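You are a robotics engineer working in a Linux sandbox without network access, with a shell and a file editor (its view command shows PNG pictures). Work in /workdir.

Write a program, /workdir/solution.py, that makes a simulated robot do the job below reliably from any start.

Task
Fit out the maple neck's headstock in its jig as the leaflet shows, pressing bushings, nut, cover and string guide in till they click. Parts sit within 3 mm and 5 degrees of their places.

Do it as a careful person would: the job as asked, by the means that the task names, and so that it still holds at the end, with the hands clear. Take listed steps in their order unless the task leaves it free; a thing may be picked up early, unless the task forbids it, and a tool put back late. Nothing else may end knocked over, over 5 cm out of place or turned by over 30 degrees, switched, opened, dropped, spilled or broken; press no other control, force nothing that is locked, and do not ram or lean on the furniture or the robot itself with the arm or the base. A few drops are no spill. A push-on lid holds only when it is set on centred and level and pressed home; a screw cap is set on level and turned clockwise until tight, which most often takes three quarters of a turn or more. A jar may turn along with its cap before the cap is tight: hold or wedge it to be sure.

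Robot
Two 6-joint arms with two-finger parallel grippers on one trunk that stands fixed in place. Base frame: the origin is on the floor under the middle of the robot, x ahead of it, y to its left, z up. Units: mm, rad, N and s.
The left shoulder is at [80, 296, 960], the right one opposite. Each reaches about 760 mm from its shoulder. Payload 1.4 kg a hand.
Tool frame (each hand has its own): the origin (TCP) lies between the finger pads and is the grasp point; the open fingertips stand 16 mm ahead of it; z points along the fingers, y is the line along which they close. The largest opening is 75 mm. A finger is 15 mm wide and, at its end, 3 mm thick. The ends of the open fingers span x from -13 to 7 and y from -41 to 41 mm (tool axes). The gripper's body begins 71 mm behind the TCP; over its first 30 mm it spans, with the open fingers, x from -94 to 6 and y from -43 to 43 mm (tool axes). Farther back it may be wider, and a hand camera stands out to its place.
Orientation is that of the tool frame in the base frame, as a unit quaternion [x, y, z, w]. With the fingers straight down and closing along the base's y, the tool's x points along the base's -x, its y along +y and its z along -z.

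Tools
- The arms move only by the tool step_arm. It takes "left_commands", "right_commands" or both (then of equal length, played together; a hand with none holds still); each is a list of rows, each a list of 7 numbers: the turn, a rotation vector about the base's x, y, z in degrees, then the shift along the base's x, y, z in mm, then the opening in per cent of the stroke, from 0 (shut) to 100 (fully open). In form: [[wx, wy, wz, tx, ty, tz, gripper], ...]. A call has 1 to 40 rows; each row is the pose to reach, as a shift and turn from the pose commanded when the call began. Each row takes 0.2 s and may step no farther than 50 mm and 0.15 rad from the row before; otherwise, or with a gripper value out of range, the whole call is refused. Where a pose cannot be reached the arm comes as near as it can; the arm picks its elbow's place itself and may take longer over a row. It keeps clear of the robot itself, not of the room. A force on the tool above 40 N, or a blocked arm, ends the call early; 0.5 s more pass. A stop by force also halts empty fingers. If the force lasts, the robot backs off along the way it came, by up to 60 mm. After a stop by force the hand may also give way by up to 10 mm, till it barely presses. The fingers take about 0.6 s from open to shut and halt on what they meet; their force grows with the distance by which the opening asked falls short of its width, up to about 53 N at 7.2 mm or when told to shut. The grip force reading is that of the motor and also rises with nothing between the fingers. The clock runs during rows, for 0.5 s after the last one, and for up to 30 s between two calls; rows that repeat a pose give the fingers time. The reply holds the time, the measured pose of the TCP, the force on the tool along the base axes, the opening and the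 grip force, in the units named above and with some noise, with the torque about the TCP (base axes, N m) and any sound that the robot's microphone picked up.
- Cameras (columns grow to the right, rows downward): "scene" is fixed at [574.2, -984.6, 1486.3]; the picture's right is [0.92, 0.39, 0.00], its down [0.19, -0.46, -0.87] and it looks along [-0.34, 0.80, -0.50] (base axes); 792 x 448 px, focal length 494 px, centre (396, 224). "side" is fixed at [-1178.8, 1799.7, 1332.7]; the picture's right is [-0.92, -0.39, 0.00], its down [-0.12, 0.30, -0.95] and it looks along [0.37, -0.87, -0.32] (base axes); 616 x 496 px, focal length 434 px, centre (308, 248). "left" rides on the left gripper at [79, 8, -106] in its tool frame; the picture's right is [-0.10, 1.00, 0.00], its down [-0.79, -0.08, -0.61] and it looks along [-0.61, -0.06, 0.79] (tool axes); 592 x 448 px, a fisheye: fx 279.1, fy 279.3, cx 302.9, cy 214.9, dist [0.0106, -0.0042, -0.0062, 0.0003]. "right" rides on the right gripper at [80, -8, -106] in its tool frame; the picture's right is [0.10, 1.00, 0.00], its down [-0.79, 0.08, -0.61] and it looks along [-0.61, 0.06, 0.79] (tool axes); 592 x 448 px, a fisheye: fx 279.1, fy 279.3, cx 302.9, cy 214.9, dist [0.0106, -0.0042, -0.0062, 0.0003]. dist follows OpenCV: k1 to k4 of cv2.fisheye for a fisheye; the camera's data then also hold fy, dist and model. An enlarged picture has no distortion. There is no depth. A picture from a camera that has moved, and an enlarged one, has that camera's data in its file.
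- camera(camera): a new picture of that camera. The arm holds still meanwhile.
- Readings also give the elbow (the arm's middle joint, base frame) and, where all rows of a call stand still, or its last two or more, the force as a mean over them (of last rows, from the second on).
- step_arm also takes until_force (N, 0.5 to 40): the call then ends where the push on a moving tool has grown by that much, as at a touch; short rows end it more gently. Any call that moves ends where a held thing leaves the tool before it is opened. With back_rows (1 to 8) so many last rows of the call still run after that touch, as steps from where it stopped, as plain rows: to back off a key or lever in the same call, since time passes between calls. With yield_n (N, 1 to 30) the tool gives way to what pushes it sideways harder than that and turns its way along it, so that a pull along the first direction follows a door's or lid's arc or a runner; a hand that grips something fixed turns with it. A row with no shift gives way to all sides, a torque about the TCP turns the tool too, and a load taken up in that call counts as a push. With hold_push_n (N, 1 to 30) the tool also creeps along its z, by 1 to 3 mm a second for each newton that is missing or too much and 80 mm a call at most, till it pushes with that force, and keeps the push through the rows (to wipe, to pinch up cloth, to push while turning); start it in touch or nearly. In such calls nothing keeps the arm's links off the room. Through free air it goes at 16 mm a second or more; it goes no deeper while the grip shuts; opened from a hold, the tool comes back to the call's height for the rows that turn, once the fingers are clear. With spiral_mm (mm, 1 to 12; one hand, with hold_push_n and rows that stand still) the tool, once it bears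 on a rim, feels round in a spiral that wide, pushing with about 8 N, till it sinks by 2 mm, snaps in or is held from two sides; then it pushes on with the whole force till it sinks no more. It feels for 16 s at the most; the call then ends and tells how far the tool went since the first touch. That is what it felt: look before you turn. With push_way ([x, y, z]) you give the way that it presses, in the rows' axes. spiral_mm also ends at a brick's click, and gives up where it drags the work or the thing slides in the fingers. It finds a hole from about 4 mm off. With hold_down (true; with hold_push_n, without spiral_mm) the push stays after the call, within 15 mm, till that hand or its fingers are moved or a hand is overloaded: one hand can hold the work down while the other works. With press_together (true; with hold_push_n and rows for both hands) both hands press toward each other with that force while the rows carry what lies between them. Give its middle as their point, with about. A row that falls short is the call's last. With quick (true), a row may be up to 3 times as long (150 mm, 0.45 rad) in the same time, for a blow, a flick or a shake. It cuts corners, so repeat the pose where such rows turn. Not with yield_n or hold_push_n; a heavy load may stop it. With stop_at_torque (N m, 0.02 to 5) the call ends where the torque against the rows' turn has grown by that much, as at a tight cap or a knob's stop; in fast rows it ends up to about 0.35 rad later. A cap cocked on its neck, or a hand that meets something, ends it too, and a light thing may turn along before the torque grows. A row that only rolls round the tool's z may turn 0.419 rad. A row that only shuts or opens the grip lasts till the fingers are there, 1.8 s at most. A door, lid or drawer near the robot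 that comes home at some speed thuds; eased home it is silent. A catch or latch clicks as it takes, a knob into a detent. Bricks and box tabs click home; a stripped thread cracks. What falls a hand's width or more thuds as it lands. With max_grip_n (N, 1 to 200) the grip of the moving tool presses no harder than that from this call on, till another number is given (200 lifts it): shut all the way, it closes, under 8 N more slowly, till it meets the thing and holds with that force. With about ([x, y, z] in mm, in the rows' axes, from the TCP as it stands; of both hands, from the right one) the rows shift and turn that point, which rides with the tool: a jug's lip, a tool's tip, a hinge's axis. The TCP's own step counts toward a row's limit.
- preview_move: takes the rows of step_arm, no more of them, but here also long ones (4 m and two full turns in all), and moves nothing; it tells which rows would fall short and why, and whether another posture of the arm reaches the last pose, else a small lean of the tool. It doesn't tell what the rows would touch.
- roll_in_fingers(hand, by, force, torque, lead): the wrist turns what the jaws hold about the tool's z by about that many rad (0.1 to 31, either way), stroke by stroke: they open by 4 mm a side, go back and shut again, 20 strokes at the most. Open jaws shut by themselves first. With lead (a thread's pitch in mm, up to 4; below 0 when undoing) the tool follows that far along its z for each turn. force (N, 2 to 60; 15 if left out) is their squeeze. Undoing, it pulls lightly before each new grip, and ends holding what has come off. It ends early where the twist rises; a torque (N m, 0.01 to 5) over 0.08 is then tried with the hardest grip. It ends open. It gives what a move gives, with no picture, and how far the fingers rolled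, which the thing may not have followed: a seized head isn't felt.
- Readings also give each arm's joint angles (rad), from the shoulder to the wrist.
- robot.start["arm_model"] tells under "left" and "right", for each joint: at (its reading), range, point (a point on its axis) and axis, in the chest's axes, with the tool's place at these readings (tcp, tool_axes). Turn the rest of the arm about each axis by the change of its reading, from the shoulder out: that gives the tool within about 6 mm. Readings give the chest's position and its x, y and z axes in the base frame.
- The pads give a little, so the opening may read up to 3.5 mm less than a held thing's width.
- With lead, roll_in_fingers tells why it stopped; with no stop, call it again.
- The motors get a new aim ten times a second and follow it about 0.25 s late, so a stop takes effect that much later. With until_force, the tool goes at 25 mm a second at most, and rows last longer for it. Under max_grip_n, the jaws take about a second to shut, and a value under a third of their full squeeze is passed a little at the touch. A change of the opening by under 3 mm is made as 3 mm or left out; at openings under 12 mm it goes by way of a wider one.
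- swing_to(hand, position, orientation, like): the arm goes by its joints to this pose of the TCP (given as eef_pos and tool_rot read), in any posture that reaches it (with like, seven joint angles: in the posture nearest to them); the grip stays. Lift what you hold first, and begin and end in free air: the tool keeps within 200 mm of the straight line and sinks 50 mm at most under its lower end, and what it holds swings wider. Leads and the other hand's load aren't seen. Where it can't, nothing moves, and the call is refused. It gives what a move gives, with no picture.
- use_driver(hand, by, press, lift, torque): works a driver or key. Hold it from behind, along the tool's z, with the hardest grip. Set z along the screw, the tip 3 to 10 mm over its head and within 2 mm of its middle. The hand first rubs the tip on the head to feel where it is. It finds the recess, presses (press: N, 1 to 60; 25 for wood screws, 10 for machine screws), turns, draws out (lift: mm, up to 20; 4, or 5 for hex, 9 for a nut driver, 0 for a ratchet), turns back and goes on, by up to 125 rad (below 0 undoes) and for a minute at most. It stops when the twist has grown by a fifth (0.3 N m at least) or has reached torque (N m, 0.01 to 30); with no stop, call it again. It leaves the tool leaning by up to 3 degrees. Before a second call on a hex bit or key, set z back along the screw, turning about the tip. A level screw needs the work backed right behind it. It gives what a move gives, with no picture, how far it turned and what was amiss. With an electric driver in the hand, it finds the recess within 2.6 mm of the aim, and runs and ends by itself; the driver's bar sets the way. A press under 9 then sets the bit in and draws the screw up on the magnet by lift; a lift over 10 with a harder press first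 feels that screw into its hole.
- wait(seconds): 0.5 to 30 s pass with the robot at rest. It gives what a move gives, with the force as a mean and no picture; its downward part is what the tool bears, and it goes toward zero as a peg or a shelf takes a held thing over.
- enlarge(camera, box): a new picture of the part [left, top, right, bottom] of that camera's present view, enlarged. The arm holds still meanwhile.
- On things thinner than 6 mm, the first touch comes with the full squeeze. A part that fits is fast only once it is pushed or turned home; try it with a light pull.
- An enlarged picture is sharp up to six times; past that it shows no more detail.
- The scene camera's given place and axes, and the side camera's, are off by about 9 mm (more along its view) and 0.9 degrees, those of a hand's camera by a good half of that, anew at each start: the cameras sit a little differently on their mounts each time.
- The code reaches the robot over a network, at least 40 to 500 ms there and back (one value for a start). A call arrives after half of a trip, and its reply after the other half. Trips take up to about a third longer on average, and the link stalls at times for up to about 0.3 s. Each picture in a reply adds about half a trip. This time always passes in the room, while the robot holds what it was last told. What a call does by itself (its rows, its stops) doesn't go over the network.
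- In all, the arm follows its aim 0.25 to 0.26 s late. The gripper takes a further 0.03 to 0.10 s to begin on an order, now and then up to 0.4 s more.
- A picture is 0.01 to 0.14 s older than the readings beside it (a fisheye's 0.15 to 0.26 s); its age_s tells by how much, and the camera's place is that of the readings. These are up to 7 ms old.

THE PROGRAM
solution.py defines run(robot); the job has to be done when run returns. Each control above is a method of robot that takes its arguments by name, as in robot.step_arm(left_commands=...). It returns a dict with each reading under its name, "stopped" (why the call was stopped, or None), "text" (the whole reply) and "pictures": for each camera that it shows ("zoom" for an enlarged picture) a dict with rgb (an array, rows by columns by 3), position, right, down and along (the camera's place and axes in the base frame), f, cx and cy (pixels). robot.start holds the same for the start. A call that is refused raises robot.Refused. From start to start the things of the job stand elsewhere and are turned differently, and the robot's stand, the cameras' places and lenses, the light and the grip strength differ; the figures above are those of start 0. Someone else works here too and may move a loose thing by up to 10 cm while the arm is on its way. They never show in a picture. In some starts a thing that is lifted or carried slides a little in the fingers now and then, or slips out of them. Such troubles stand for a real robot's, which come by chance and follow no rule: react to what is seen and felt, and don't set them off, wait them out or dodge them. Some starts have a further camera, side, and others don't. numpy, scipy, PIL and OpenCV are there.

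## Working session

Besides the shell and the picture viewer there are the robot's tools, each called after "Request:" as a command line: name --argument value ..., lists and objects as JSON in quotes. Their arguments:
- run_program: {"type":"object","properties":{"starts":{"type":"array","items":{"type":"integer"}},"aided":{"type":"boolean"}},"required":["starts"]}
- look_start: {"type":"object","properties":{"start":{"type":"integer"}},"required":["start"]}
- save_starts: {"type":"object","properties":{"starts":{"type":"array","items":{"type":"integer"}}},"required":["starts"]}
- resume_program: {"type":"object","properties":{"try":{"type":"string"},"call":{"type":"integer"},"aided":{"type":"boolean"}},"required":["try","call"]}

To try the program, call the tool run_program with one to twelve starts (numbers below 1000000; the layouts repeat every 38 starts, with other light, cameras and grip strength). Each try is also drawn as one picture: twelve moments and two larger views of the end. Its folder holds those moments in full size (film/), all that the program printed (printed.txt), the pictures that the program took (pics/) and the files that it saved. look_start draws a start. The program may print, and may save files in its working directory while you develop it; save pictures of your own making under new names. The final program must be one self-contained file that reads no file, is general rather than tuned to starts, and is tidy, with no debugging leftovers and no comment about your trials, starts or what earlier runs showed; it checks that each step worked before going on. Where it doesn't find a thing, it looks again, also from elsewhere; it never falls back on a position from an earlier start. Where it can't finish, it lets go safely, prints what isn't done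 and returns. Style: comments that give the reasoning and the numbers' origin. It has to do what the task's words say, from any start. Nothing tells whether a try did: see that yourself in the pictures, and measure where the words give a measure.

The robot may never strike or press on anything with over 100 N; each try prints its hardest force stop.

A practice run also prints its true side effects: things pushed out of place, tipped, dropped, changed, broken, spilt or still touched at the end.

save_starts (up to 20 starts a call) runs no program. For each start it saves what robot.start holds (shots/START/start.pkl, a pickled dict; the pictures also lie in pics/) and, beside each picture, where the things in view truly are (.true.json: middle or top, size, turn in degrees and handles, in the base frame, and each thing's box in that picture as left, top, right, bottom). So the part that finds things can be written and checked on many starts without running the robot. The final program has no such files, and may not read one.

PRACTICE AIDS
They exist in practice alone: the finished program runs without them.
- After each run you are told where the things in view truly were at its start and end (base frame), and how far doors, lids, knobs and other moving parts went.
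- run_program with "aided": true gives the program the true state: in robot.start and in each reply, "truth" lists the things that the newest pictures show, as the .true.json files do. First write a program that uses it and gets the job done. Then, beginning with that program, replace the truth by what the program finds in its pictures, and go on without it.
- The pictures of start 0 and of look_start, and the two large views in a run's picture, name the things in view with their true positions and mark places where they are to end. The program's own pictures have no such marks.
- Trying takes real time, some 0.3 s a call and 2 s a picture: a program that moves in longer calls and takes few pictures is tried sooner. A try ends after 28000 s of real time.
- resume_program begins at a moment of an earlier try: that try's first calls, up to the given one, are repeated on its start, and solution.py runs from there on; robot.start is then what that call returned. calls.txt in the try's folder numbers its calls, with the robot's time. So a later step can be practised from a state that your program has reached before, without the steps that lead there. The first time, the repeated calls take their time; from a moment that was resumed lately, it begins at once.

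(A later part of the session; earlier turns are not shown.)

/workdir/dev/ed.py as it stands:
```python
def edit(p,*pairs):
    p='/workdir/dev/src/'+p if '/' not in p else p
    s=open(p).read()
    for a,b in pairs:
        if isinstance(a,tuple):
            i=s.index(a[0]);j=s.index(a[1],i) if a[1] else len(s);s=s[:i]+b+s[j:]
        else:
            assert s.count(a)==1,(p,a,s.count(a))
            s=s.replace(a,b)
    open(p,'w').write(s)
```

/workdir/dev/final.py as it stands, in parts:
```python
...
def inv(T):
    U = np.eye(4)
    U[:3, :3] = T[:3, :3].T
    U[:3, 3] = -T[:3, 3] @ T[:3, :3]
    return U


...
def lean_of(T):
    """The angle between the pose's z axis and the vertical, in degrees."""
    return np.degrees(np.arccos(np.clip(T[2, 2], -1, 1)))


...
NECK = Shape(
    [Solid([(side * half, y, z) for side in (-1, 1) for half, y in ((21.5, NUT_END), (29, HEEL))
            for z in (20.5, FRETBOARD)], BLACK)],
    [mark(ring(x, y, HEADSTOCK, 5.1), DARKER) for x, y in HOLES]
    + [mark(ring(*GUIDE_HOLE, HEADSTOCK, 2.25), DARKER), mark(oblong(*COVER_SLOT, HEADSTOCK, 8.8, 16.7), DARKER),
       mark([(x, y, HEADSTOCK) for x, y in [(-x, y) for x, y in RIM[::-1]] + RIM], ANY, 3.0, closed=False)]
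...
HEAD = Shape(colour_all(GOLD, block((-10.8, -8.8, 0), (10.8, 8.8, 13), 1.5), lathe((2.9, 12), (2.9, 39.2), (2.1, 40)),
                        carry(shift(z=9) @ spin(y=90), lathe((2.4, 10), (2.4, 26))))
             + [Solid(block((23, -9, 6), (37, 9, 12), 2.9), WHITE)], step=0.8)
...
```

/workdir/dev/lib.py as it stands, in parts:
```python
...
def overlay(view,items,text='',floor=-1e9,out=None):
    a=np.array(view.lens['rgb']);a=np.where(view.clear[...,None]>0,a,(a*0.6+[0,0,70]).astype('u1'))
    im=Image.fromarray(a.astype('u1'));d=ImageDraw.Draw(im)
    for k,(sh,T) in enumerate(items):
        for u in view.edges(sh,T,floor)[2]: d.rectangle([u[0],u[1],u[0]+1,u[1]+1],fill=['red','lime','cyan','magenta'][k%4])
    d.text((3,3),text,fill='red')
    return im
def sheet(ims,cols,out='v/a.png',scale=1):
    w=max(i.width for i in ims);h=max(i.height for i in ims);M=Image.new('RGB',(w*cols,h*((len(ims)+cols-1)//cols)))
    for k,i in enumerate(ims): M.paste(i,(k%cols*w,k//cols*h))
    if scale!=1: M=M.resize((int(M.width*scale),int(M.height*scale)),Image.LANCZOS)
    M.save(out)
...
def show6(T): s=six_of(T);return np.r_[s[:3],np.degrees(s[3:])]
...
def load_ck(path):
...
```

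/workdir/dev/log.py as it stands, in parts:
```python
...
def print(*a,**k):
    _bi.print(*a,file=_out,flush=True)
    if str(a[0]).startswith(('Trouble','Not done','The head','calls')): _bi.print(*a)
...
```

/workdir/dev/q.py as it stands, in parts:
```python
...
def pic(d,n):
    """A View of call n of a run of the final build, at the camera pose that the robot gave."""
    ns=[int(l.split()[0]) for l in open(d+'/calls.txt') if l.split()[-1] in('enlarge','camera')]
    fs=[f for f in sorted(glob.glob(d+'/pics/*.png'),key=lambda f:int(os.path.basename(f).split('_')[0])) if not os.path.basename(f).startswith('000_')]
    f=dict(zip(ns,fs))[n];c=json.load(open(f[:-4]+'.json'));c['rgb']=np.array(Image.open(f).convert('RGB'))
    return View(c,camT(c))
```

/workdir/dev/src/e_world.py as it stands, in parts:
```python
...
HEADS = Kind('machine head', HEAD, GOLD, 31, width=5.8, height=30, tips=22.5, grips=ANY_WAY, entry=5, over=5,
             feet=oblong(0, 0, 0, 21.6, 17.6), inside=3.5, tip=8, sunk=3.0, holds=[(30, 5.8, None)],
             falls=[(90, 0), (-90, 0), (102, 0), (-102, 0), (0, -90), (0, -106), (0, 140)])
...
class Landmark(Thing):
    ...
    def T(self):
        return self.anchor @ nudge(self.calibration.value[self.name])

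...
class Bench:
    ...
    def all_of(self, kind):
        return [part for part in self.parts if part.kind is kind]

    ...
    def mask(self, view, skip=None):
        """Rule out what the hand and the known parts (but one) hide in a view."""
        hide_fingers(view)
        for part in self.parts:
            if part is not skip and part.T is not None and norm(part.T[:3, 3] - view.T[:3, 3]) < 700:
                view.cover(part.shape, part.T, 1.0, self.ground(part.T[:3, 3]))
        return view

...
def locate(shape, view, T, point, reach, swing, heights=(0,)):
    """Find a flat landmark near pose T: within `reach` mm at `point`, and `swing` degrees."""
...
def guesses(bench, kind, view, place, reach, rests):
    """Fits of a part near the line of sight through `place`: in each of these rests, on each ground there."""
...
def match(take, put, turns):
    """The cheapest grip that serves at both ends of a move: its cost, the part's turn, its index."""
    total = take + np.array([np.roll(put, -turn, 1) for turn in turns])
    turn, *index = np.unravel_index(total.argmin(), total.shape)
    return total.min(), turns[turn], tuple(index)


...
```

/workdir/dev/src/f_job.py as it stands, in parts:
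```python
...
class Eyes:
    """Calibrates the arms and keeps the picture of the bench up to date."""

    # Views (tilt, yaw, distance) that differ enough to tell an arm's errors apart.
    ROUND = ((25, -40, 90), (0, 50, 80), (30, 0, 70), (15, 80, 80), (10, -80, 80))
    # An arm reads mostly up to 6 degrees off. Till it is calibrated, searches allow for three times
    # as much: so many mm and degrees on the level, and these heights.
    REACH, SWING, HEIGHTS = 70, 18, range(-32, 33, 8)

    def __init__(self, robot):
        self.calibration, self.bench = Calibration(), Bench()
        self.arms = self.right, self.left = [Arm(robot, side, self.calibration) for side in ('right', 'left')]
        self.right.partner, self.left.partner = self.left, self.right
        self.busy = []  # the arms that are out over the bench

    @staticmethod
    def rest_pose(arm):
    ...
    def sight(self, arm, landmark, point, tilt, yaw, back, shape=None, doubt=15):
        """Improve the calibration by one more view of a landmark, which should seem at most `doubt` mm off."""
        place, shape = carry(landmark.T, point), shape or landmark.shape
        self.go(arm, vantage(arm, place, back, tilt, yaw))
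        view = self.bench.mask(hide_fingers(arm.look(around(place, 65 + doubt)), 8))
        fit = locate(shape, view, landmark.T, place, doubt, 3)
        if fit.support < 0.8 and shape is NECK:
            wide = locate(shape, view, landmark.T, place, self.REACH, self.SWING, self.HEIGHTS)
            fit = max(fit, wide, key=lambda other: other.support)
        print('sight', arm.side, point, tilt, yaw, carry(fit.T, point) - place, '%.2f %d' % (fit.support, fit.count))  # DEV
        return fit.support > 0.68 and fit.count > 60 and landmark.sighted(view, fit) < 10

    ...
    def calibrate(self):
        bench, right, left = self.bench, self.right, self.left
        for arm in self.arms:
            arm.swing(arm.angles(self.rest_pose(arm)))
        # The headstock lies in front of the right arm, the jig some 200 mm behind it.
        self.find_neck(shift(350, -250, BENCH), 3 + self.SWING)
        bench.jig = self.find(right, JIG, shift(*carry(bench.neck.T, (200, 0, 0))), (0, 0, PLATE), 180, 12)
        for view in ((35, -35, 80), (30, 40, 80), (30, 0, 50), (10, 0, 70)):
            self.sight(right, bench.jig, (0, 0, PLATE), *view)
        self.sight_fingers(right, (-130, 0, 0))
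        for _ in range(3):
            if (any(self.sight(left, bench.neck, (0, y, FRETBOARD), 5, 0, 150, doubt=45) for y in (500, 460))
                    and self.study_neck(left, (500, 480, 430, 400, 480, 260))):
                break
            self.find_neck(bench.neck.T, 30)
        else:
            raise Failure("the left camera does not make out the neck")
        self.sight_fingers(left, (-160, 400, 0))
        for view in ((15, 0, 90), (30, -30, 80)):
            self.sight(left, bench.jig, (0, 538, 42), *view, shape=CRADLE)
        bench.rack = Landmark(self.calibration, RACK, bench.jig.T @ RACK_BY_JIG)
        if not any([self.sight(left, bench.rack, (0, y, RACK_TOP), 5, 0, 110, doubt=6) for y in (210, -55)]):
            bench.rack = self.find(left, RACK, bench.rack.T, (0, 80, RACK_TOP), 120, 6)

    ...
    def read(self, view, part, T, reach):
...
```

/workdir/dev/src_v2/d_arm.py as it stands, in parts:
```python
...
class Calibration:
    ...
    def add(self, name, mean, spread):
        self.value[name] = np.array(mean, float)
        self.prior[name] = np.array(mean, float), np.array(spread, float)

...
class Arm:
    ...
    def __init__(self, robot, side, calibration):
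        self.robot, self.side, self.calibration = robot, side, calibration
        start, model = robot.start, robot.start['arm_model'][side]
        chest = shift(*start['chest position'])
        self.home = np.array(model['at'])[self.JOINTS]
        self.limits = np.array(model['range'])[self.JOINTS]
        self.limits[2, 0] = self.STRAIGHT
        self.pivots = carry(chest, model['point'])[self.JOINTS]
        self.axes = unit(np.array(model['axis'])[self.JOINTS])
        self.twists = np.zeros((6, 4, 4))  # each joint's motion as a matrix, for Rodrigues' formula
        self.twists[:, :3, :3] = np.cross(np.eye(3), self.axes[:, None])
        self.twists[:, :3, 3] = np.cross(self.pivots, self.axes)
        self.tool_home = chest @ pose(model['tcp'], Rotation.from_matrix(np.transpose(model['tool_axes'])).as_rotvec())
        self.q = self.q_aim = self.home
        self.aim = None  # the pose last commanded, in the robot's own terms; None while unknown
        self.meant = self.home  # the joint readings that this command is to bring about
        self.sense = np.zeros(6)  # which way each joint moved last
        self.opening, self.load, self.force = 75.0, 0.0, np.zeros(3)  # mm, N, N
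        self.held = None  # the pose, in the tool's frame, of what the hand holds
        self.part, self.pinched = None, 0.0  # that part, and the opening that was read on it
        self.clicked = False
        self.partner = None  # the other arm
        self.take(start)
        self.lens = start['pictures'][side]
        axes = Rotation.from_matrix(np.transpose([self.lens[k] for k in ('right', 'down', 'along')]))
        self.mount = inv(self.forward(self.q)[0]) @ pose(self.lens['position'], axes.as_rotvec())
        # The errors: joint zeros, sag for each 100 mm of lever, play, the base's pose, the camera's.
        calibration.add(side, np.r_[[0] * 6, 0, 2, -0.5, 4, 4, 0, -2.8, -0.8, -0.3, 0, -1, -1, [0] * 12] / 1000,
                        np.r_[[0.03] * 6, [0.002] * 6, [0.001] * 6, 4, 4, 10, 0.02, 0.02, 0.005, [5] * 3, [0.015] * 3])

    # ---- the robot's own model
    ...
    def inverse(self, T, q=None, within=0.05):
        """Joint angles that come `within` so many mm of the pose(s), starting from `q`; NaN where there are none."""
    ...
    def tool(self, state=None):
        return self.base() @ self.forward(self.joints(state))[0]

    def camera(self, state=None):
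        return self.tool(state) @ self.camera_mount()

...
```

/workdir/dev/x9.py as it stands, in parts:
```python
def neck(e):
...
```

```bash
cd /workdir; python3 - <<'E'
import glob,re,collections,numpy as np
S=collections.defaultdict(list)
for d in sorted(glob.glob('runs/05[0-9]_*')+glob.glob('runs/06[12]*')):
    try: L=open(d+'/dev.txt').read().split('\n')
    except: continue
    c=collections.Counter()
    for l in L:
        if 'checkpoint 1' in l: break
        m=re.match(r'sight (\w+) \(.*?\) \S+ \S+ \[(.*)\] (\S+) (\d+)',l)
        if m: c[m[1]]+=1;S[m[1],c[m[1]]].append([*map(float,m[2].split()),float(m[3])])
for k in sorted(S):
    a=np.array(S[k]);g=a[a[:,3]>.68]
    if len(g): print(k,len(a),'bad',len(a)-len(g),'sd',g[:,:3].std(0).round(1),'max',abs(g[:,:3]).max(0).round(1),'min sup',g[:,3].min())
E
```

```text
('left', 1) 94 bad 0 sd [14.5  8.6  5. ] max [31.  21.1 16.6] min sup 0.82
('left', 2) 94 bad 0 sd [2.8 3.9 2.5] max [ 7.8 10.   6.1] min sup 0.79
('left', 3) 94 bad 0 sd [1.8 1.5 0.5] max [4.9 4.1 1.3] min sup 0.87
('left', 4) 94 bad 0 sd [1.2 0.9 0.6] max [6.  3.2 1.6] min sup 0.86
('left', 5) 94 bad 0 sd [0.5 0.5 0.3] max [1.5 2.8 0.7] min sup 0.86
('left', 6) 94 bad 0 sd [0.3 0.3 0.2] max [1.  0.9 0.5] min sup 0.72
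('left', 7) 94 bad 0 sd [0.5 0.4 0.3] max [1.5 1.8 1. ] min sup 0.92
('left', 8) 94 bad 0 sd [1.3 0.6 1. ] max [4.8 2.  3.4] min sup 0.82
('left', 9) 94 bad 0 sd [0.6 0.3 0.3] max [2.  0.9 1.2] min sup 0.84
('left', 10) 94 bad 0 sd [0.5 0.3 0.8] max [1.6 0.9 2.1] min sup 0.88
('left', 11) 94 bad 0 sd [0.7 0.5 0.6] max [2.6 2.2 2.6] min sup 0.94
('right', 1) 94 bad 0 sd [3.5 3.8 2.1] max [ 8.  10.7  5. ] min sup 1.0
('right', 2) 94 bad 0 sd [2.4 2.2 0.8] max [6.9 6.2 3.1] min sup 0.95
('right', 3) 94 bad 1 sd [0.7 0.4 0.4] max [1.7 1.1 1.1] min sup 0.98
('right', 4) 94 bad 0 sd [0.5 0.5 0.2] max [2.1 1.9 0.6] min sup 0.92
('right', 5) 94 bad 0 sd [0.5 0.6 0.3] max [1.6 1.8 0.7] min sup 0.98
('right', 6) 94 bad 0 sd [0.8 0.6 0.5] max [2.3 1.7 2.4] min sup 0.98
('right', 7) 94 bad 0 sd [0.6 0.3 0.4] max [2.9 1.2 1.8] min sup 0.86
('right', 8) 94 bad 0 sd [0.3 0.3 0.3] max [0.9 1.  0.9] min sup 0.93
('right', 9) 94 bad 0 sd [0.2 0.2 0.3] max [1.  1.  1.2] min sup 0.91
('right', 10) 94 bad 0 sd [0.5 0.2 0.3] max [3.3 0.6 0.7] min sup 0.92
```

```bash
cd /workdir; python3 - <<'E'
exec(open('/workdir/dev/ed.py').read())
edit('f_job.py',
("""    # An arm reads mostly up to 6 degrees off. Till it is calibrated, searches allow for three times
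    # as much: so many mm and degrees on the level, and these heights.
    REACH, SWING, HEIGHTS = 70, 18, range(-32, 33, 8)
""","""    # An arm reads mostly up to 6 degrees off. Its first searches allow for three times that, and for these heights.
    HEIGHTS = np.arange(-32, 33, 8)
"""),
("""        if fit.support < 0.8 and shape is NECK:
            wide = locate(shape, view, landmark.T, place, self.REACH, self.SWING, self.HEIGHTS)
            fit = max(fit, wide, key=lambda other: other.support)
""","""        if fit.support < 0.8:
            heights = self.HEIGHTS[np.abs(self.HEIGHTS) < 0.75 * doubt]
            wider = locate(shape, view, landmark.T, place, 1.5 * doubt, 0.4 * doubt, heights)
            fit = max(fit, wider, key=lambda other: other.support)
"""),
("which should seem at most `doubt` mm off","which may seem about `doubt` mm off"),
("3 + self.SWING)","21)"))
edit('d_arm.py',
("""        calibration.add(side, np.r_[[0] * 6, 0, 2, -0.5, 4, 4, 0, -2.8, -0.8, -0.3, 0, -1, -1, [0] * 12] / 1000,
                        np.r_[[0.03] * 6, [0.002] * 6, [0.001] * 6, 4, 4, 10, 0.02, 0.02, 0.005, [5] * 3, [0.015] * 3])
""","""        mean = np.r_[[0] * 6, 0, 2, -0.5, 4, 4, 0, -2.8, -0.8, -0.3, 0, -1, -1, [0] * 12] / 1000
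        calibration.add(side, mean, np.r_[0.03, 0.03, 0.03, 0.06, 0.03, 0.06, [0.002] * 6, [0.001] * 6,
                                          4, 4, 10, 0.02, 0.02, 0.005, 5, 5, 8, [0.015] * 3])
"""))
E
cat > dev/t.py <<'E'
exec(open('/workdir/dev/q.py').read())
job=load_ck('/workdir/runs/064_start34/ck_1.pkl');arm=job.right;bench=job.bench;d='/workdir/runs/063_start34'
def cview(n):
    v=pic(d,n);q=arm.inverse(v.T@inv(arm.mount));st=(q,np.r_[1,0,0,0,0,0.]);v.T=arm.camera(st);v.tool=arm.tool(st);v.width=16;return v
for p in bench.all_of(HEADS): p.T=None
part=bench.all_of(HEADS)[0];place=np.array([330,-255,748.]);ims=[]
print(show6(bench.neck.T))
V=[cview(n) for n in (114,116)]
for v in V:
    bench.mask(v);fs=guesses(bench,HEADS,v,place,14,HEADS.rests)
    for f in fs[:3]: print(show6(f.T),'lean %.0f'%lean_of(f.T),'%.2f %d'%(f.support,f.count));ims.append(overlay(v,[(HEAD,f.T)]))
sheet(ims,3,scale=.7)
E
python3 dev/t.py
```

```text
[ 305.76 -341.54  740.55    0.02    0.05   -0.78]
[ 345.29 -268.68  769.94  -54.55  -97.08  -35.88] lean 108 0.25 253
[ 351.89 -273.18  754.47  -45.06 -101.51  -37.98] lean 108 0.24 246
[ 341.15 -256.04  756.13   -5.48    1.35  107.37] lean 5 0.20 212
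[ 326.12 -280.01  788.    -85.64  120.57   32.98] lean 142 0.15 163
[ 346.5  -261.38  768.44    2.83 -103.85    4.03] lean 104 0.27 261
[ 356.35 -260.81  764.    -63.51  -74.62   77.79] lean 88 0.26 271
```

View /workdir/v/a.png

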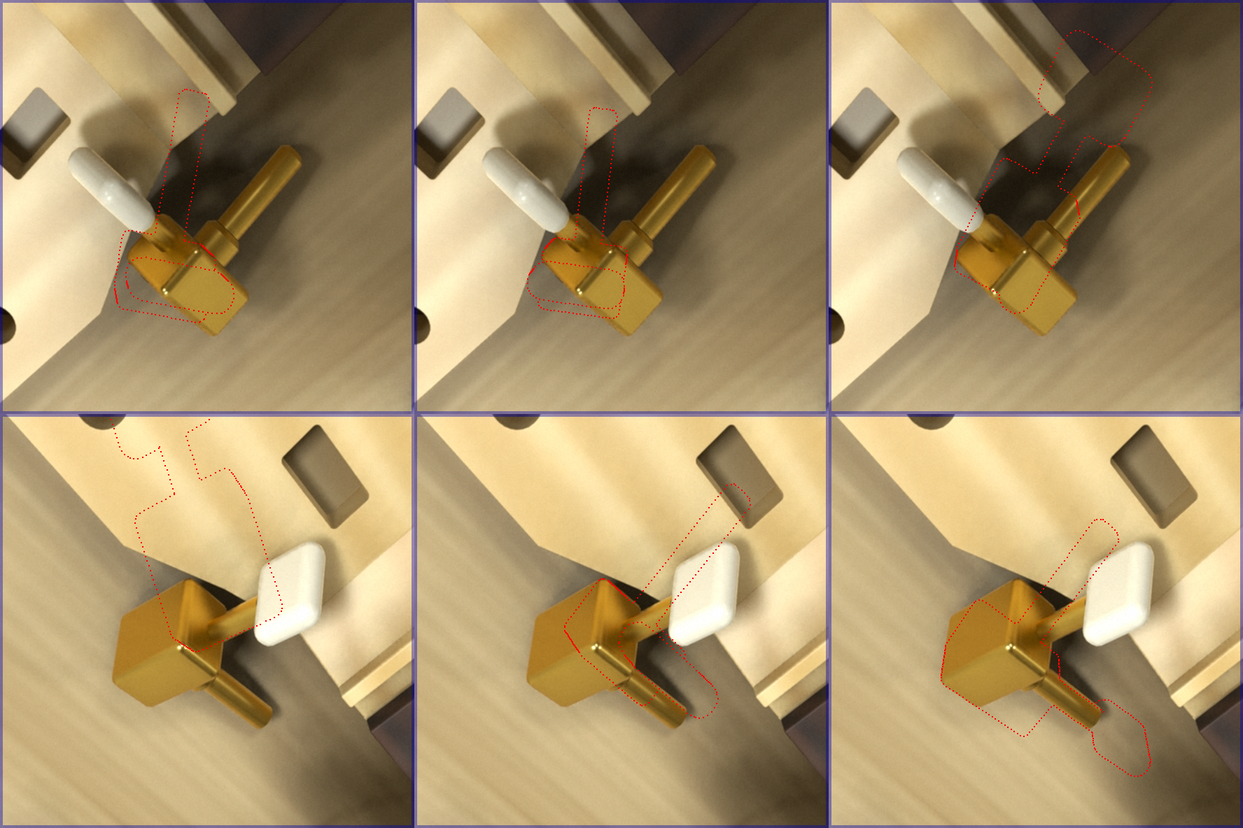

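```bash
cd /workdir; cat dev/xdrop.py; for n in 050 051 052 053 054 055 056 057 058 059 061 062; do echo "$n: $(ls -d runs/${n}_* | wc -l) runs; drops: $(grep -h MISHAP runs/${n}_*/dev.txt 2>/dev/null | grep -c -i 'left the\|slipped\|leaves\|no longer h')"; done; grep -h MISHAP runs/05[0-9]_*/dev.txt runs/06[12]_*/dev.txt | sed 's/\[.*//' | cut -c1-110 | sort | uniq -c | sort -rn | head -20
```

```text
# experiment: the fingers open in mid-air once for each kind, at a random point of the way
_carry_to=Hands.carry_to
_DROP={'rng':None,'left':None}
def _carry_to2(self,arm,goal):
    if _DROP['rng'] is None:
        _DROP['rng']=np.random.default_rng(int(abs(arm.robot.start['left_eef_pos'][0]*1000+arm.robot.start['right_eef_pos'][1]*77)))
        _DROP['left']={HEADS:_DROP['rng'].integers(0,6),BUSHINGS:_DROP['rng'].integers(0,9),NUTS:0,COVERS:0,GUIDES:0}
    kind,rng=arm.part.kind,_DROP['rng']
    _DROP['left'][kind]-=1
    if _DROP['left'][kind]==-1:
        here=arm.tool();end=goal@inv(arm.held);f=rng.uniform(0,1.1)
        way=between(raised(here,CRUISE+18-here[2,3]),raised(end,CRUISE+18-end[2,3]),count=20)
        T=way[min(int(f*20),19)] if f<1 else end
        if arm.room(T)>0.04:
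            self.go(arm,T)
            print('DROP',kind.name,arm.tool()[:3,3])
            arm.grip(arm.width+10);arm.grip(0)
            raise Stopped('a move was stopped: the held thing left the tool')
    return _carry_to(self,arm,goal)
Hands.carry_to=_carry_to2
050: 12 runs; drops: 0
051: 12 runs; drops: 2
052: 8 runs; drops: 33
053: 12 runs; drops: 1
054: 1 runs; drops: 0
055: 1 runs; drops: 0
056: 12 runs; drops: 0
057: 12 runs; drops: 0
058: 2 runs; drops: 0
059: 12 runs; drops: 0
061: 12 runs; drops: 0
062: 12 runs; drops: 0
     57 MISHAP the bushing does not go in
     33 MISHAP a move was stopped: the held thing left the tool
     27 MISHAP the right hand is kept from its place
     25 MISHAP the right arm cannot reach 
     21 MISHAP the bushing is no longer where it was
      9 MISHAP the string guide is not well in the fingers
      9 MISHAP the bushing sits too far askew in the fingers
      7 MISHAP the nut does not stand in its hole
      4 MISHAP the string guide does not stand in its hole
      4 MISHAP the machine head has turned in the fingers
      4 MISHAP the bushing is not well in the fingers
      4 MISHAP the bushing does not stand in its hole
      3 MISHAP the truss rod cover is no longer where it was
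      3 MISHAP the string guide sits too far askew in the fingers
      3 MISHAP the bushing has turned in the fingers
      2 MISHAP the string guide does not go in
      1 MISHAP the truss rod cover does not go in
      1 MISHAP the machine head is no longer where it was
      1 MISHAP the left hand is kept from its place
      1 MISHAP a move was stopped: the hand did not get there
```

```bash
cd /workdir && ls dev dev/src && wc -l dev/src/* && cat dev/mk.sh dev/final.sh && diff -r dev/src dev/src_v2 | head -150
```

```text
dev:
a1.py
aimerr.py
align.pkl
arm1.py
arm2.py
arm3.py
base.py
calfit.pkl
calset.pkl
ck.json
e1.py
e2.py
ed.py
err.py
err2.py
final.py
final.sh
final_v1.py
final_v2.py
index.py
kin.py
layouts.py
lib.py
log.py
m2.py
m3.py
meas.py
mis.py
mk.sh
mont.py
ortho.py
pick.pkl
pics.py
q.py
reg.pkl
rows.pkl
sfm.py
sfm1.pkl
sfm2.pkl
sfm2.py
sfm3.pkl
sfm3.py
src
src_old1
src_old10
src_old11
src_old12
src_old13
src_old14
src_old15
src_old2
src_old3
src_old4
src_old5
src_old6
src_old7
src_old8
src_old9
src_v2
standev.py
stat.py
t.py
t2.py
t3.py
t5.py
t6.py
t7.py
t8.py
t9.py
t_askew.py
t_cal.py
t_far.py
t_lean.py
t_lean2.py
t_line.py
t_line2.py
t_pick.py
t_pick2.py
t_pick3.py
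t_q.py
t_q10.py
t_q2.py
t_q3.py
t_q4.py
t_q5.py
t_q6.py
t_q7.py
t_q8.py
t_q9.py
t_reg.py
t_risen.py
t_sink.py
t_turn.py
t_wide.py
t_wide2.py
tab.py
tilts.py
undef.py
unused.py
x1.py
x10.py
x11.py
x2.py
x3.py
x4.py
x40.py
x5.py
x50.py
x6.py
x7.py
x8.py
x9.py
xdrop.py
xlim.py
xres.py
xres2.py

dev/src:
a_geom.py
b_shapes.py
c_vision.py
d_arm.py
e_world.py
f_job.py
g_hands.py
h_neck.py
i_run.py
   124 dev/src/a_geom.py
   177 dev/src/b_shapes.py
   205 dev/src/c_vision.py
   410 dev/src/d_arm.py
   423 dev/src/e_world.py
   252 dev/src/f_job.py
   389 dev/src/g_hands.py
   276 dev/src/h_neck.py
   100 dev/src/i_run.py
  2356 total
#!/bin/sh
# dev build: sources + optional experiment + logging
cd /workdir; cat dev/src/*.py $@ dev/log.py > solution.py; python3 -c "import ast;ast.parse(open('solution.py').read())"; python3 -m pyflakes solution.py 2>/dev/null
#!/bin/sh
cat /workdir/dev/src/*.py | grep -v '# DEV$' > /workdir/dev/final.py
diff -r dev/src/d_arm.py dev/src_v2/d_arm.py
107,109c107,108
<         mean = np.r_[[0] * 6, 0, 2, -0.5, 4, 4, 0, -2.8, -0.8, -0.3, 0, -1, -1, [0] * 12] / 1000
<         calibration.add(side, mean, np.r_[0.03, 0.03, 0.03, 0.06, 0.03, 0.06, [0.002] * 6, [0.001] * 6,
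<                                           4, 4, 10, 0.02, 0.02, 0.005, 5, 5, 8, [0.015] * 3])
---
>         calibration.add(side, np.r_[[0] * 6, 0, 2, -0.5, 4, 4, 0, -2.8, -0.8, -0.3, 0, -1, -1, [0] * 12] / 1000,
>                         np.r_[[0.03] * 6, [0.002] * 6, [0.001] * 6, 4, 4, 10, 0.02, 0.02, 0.005, [5] * 3, [0.015] * 3])
diff -r dev/src/e_world.py dev/src_v2/e_world.py
226,227d225
<     if max(fit.support for fit in fits) < 0.8:  # under a far tilted camera, a fit settles only at the second go
<         fits += [Fit(shape, [view], fit.T, spread, 2 * slack, frame=shift(*point)) for fit in fits]
diff -r dev/src/f_job.py dev/src_v2/f_job.py
9,10d8
<     # An arm reads mostly up to 6 degrees off. Its first searches allow for three times that, and for these heights.
<     HEIGHTS = np.arange(-32, 33, 8)
39,41c37
<             poses = np.array(turned(T, carry(T, point), np.arange(-swing, swing + 1, 1.5)))
<             T, _ = max((search(shape, view, raised(poses, height), reach, 2.0) for height in self.HEIGHTS[::2]),
<                        key=lambda found: found[1])
---
>             T, _ = search(shape, view, turned(T, carry(T, point), np.arange(-swing, swing + 1, 1.5)), reach, 2.0)
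48c44
<             fit = locate(shape, view, T, place, 50, 12, self.HEIGHTS)
---
>             fit = locate(shape, view, T, place, 40, 6, range(-24, 25, 8))
57,58c53,54
<         """Improve the calibration by one more view of a landmark, which may seem about `doubt` mm off."""
<         place, shape = carry(landmark.T, point), shape or landmark.shape
---
>         """Improve the calibration by one more view of a landmark, which may seem `doubt` mm off."""
>         place = carry(landmark.T, point)
61,65c57,58
<         fit = locate(shape, view, landmark.T, place, doubt, 3)
<         if fit.support < 0.8:
<             heights = self.HEIGHTS[np.abs(self.HEIGHTS) < 0.75 * doubt]
<             wider = locate(shape, view, landmark.T, place, 1.5 * doubt, 0.4 * doubt, heights)
<             fit = max(fit, wider, key=lambda other: other.support)
---
>         fit = locate(shape or landmark.shape, view, landmark.T, place, doubt, 3 if doubt < 30 else 6,
>                      (0,) if doubt < 30 else range(-24, 25, 8))
92,93c85,86
<         self.find_neck(shift(350, -250, BENCH), 21)
<         bench.jig = self.find(right, JIG, shift(*carry(bench.neck.T, (200, 0, 0))), (0, 0, PLATE), 180, 12)
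---
>         self.find_neck(shift(350, -250, BENCH), 12)
>         bench.jig = self.find(right, JIG, shift(*carry(bench.neck.T, (200, 0, 0))), (0, 0, PLATE), 180, 6)
```

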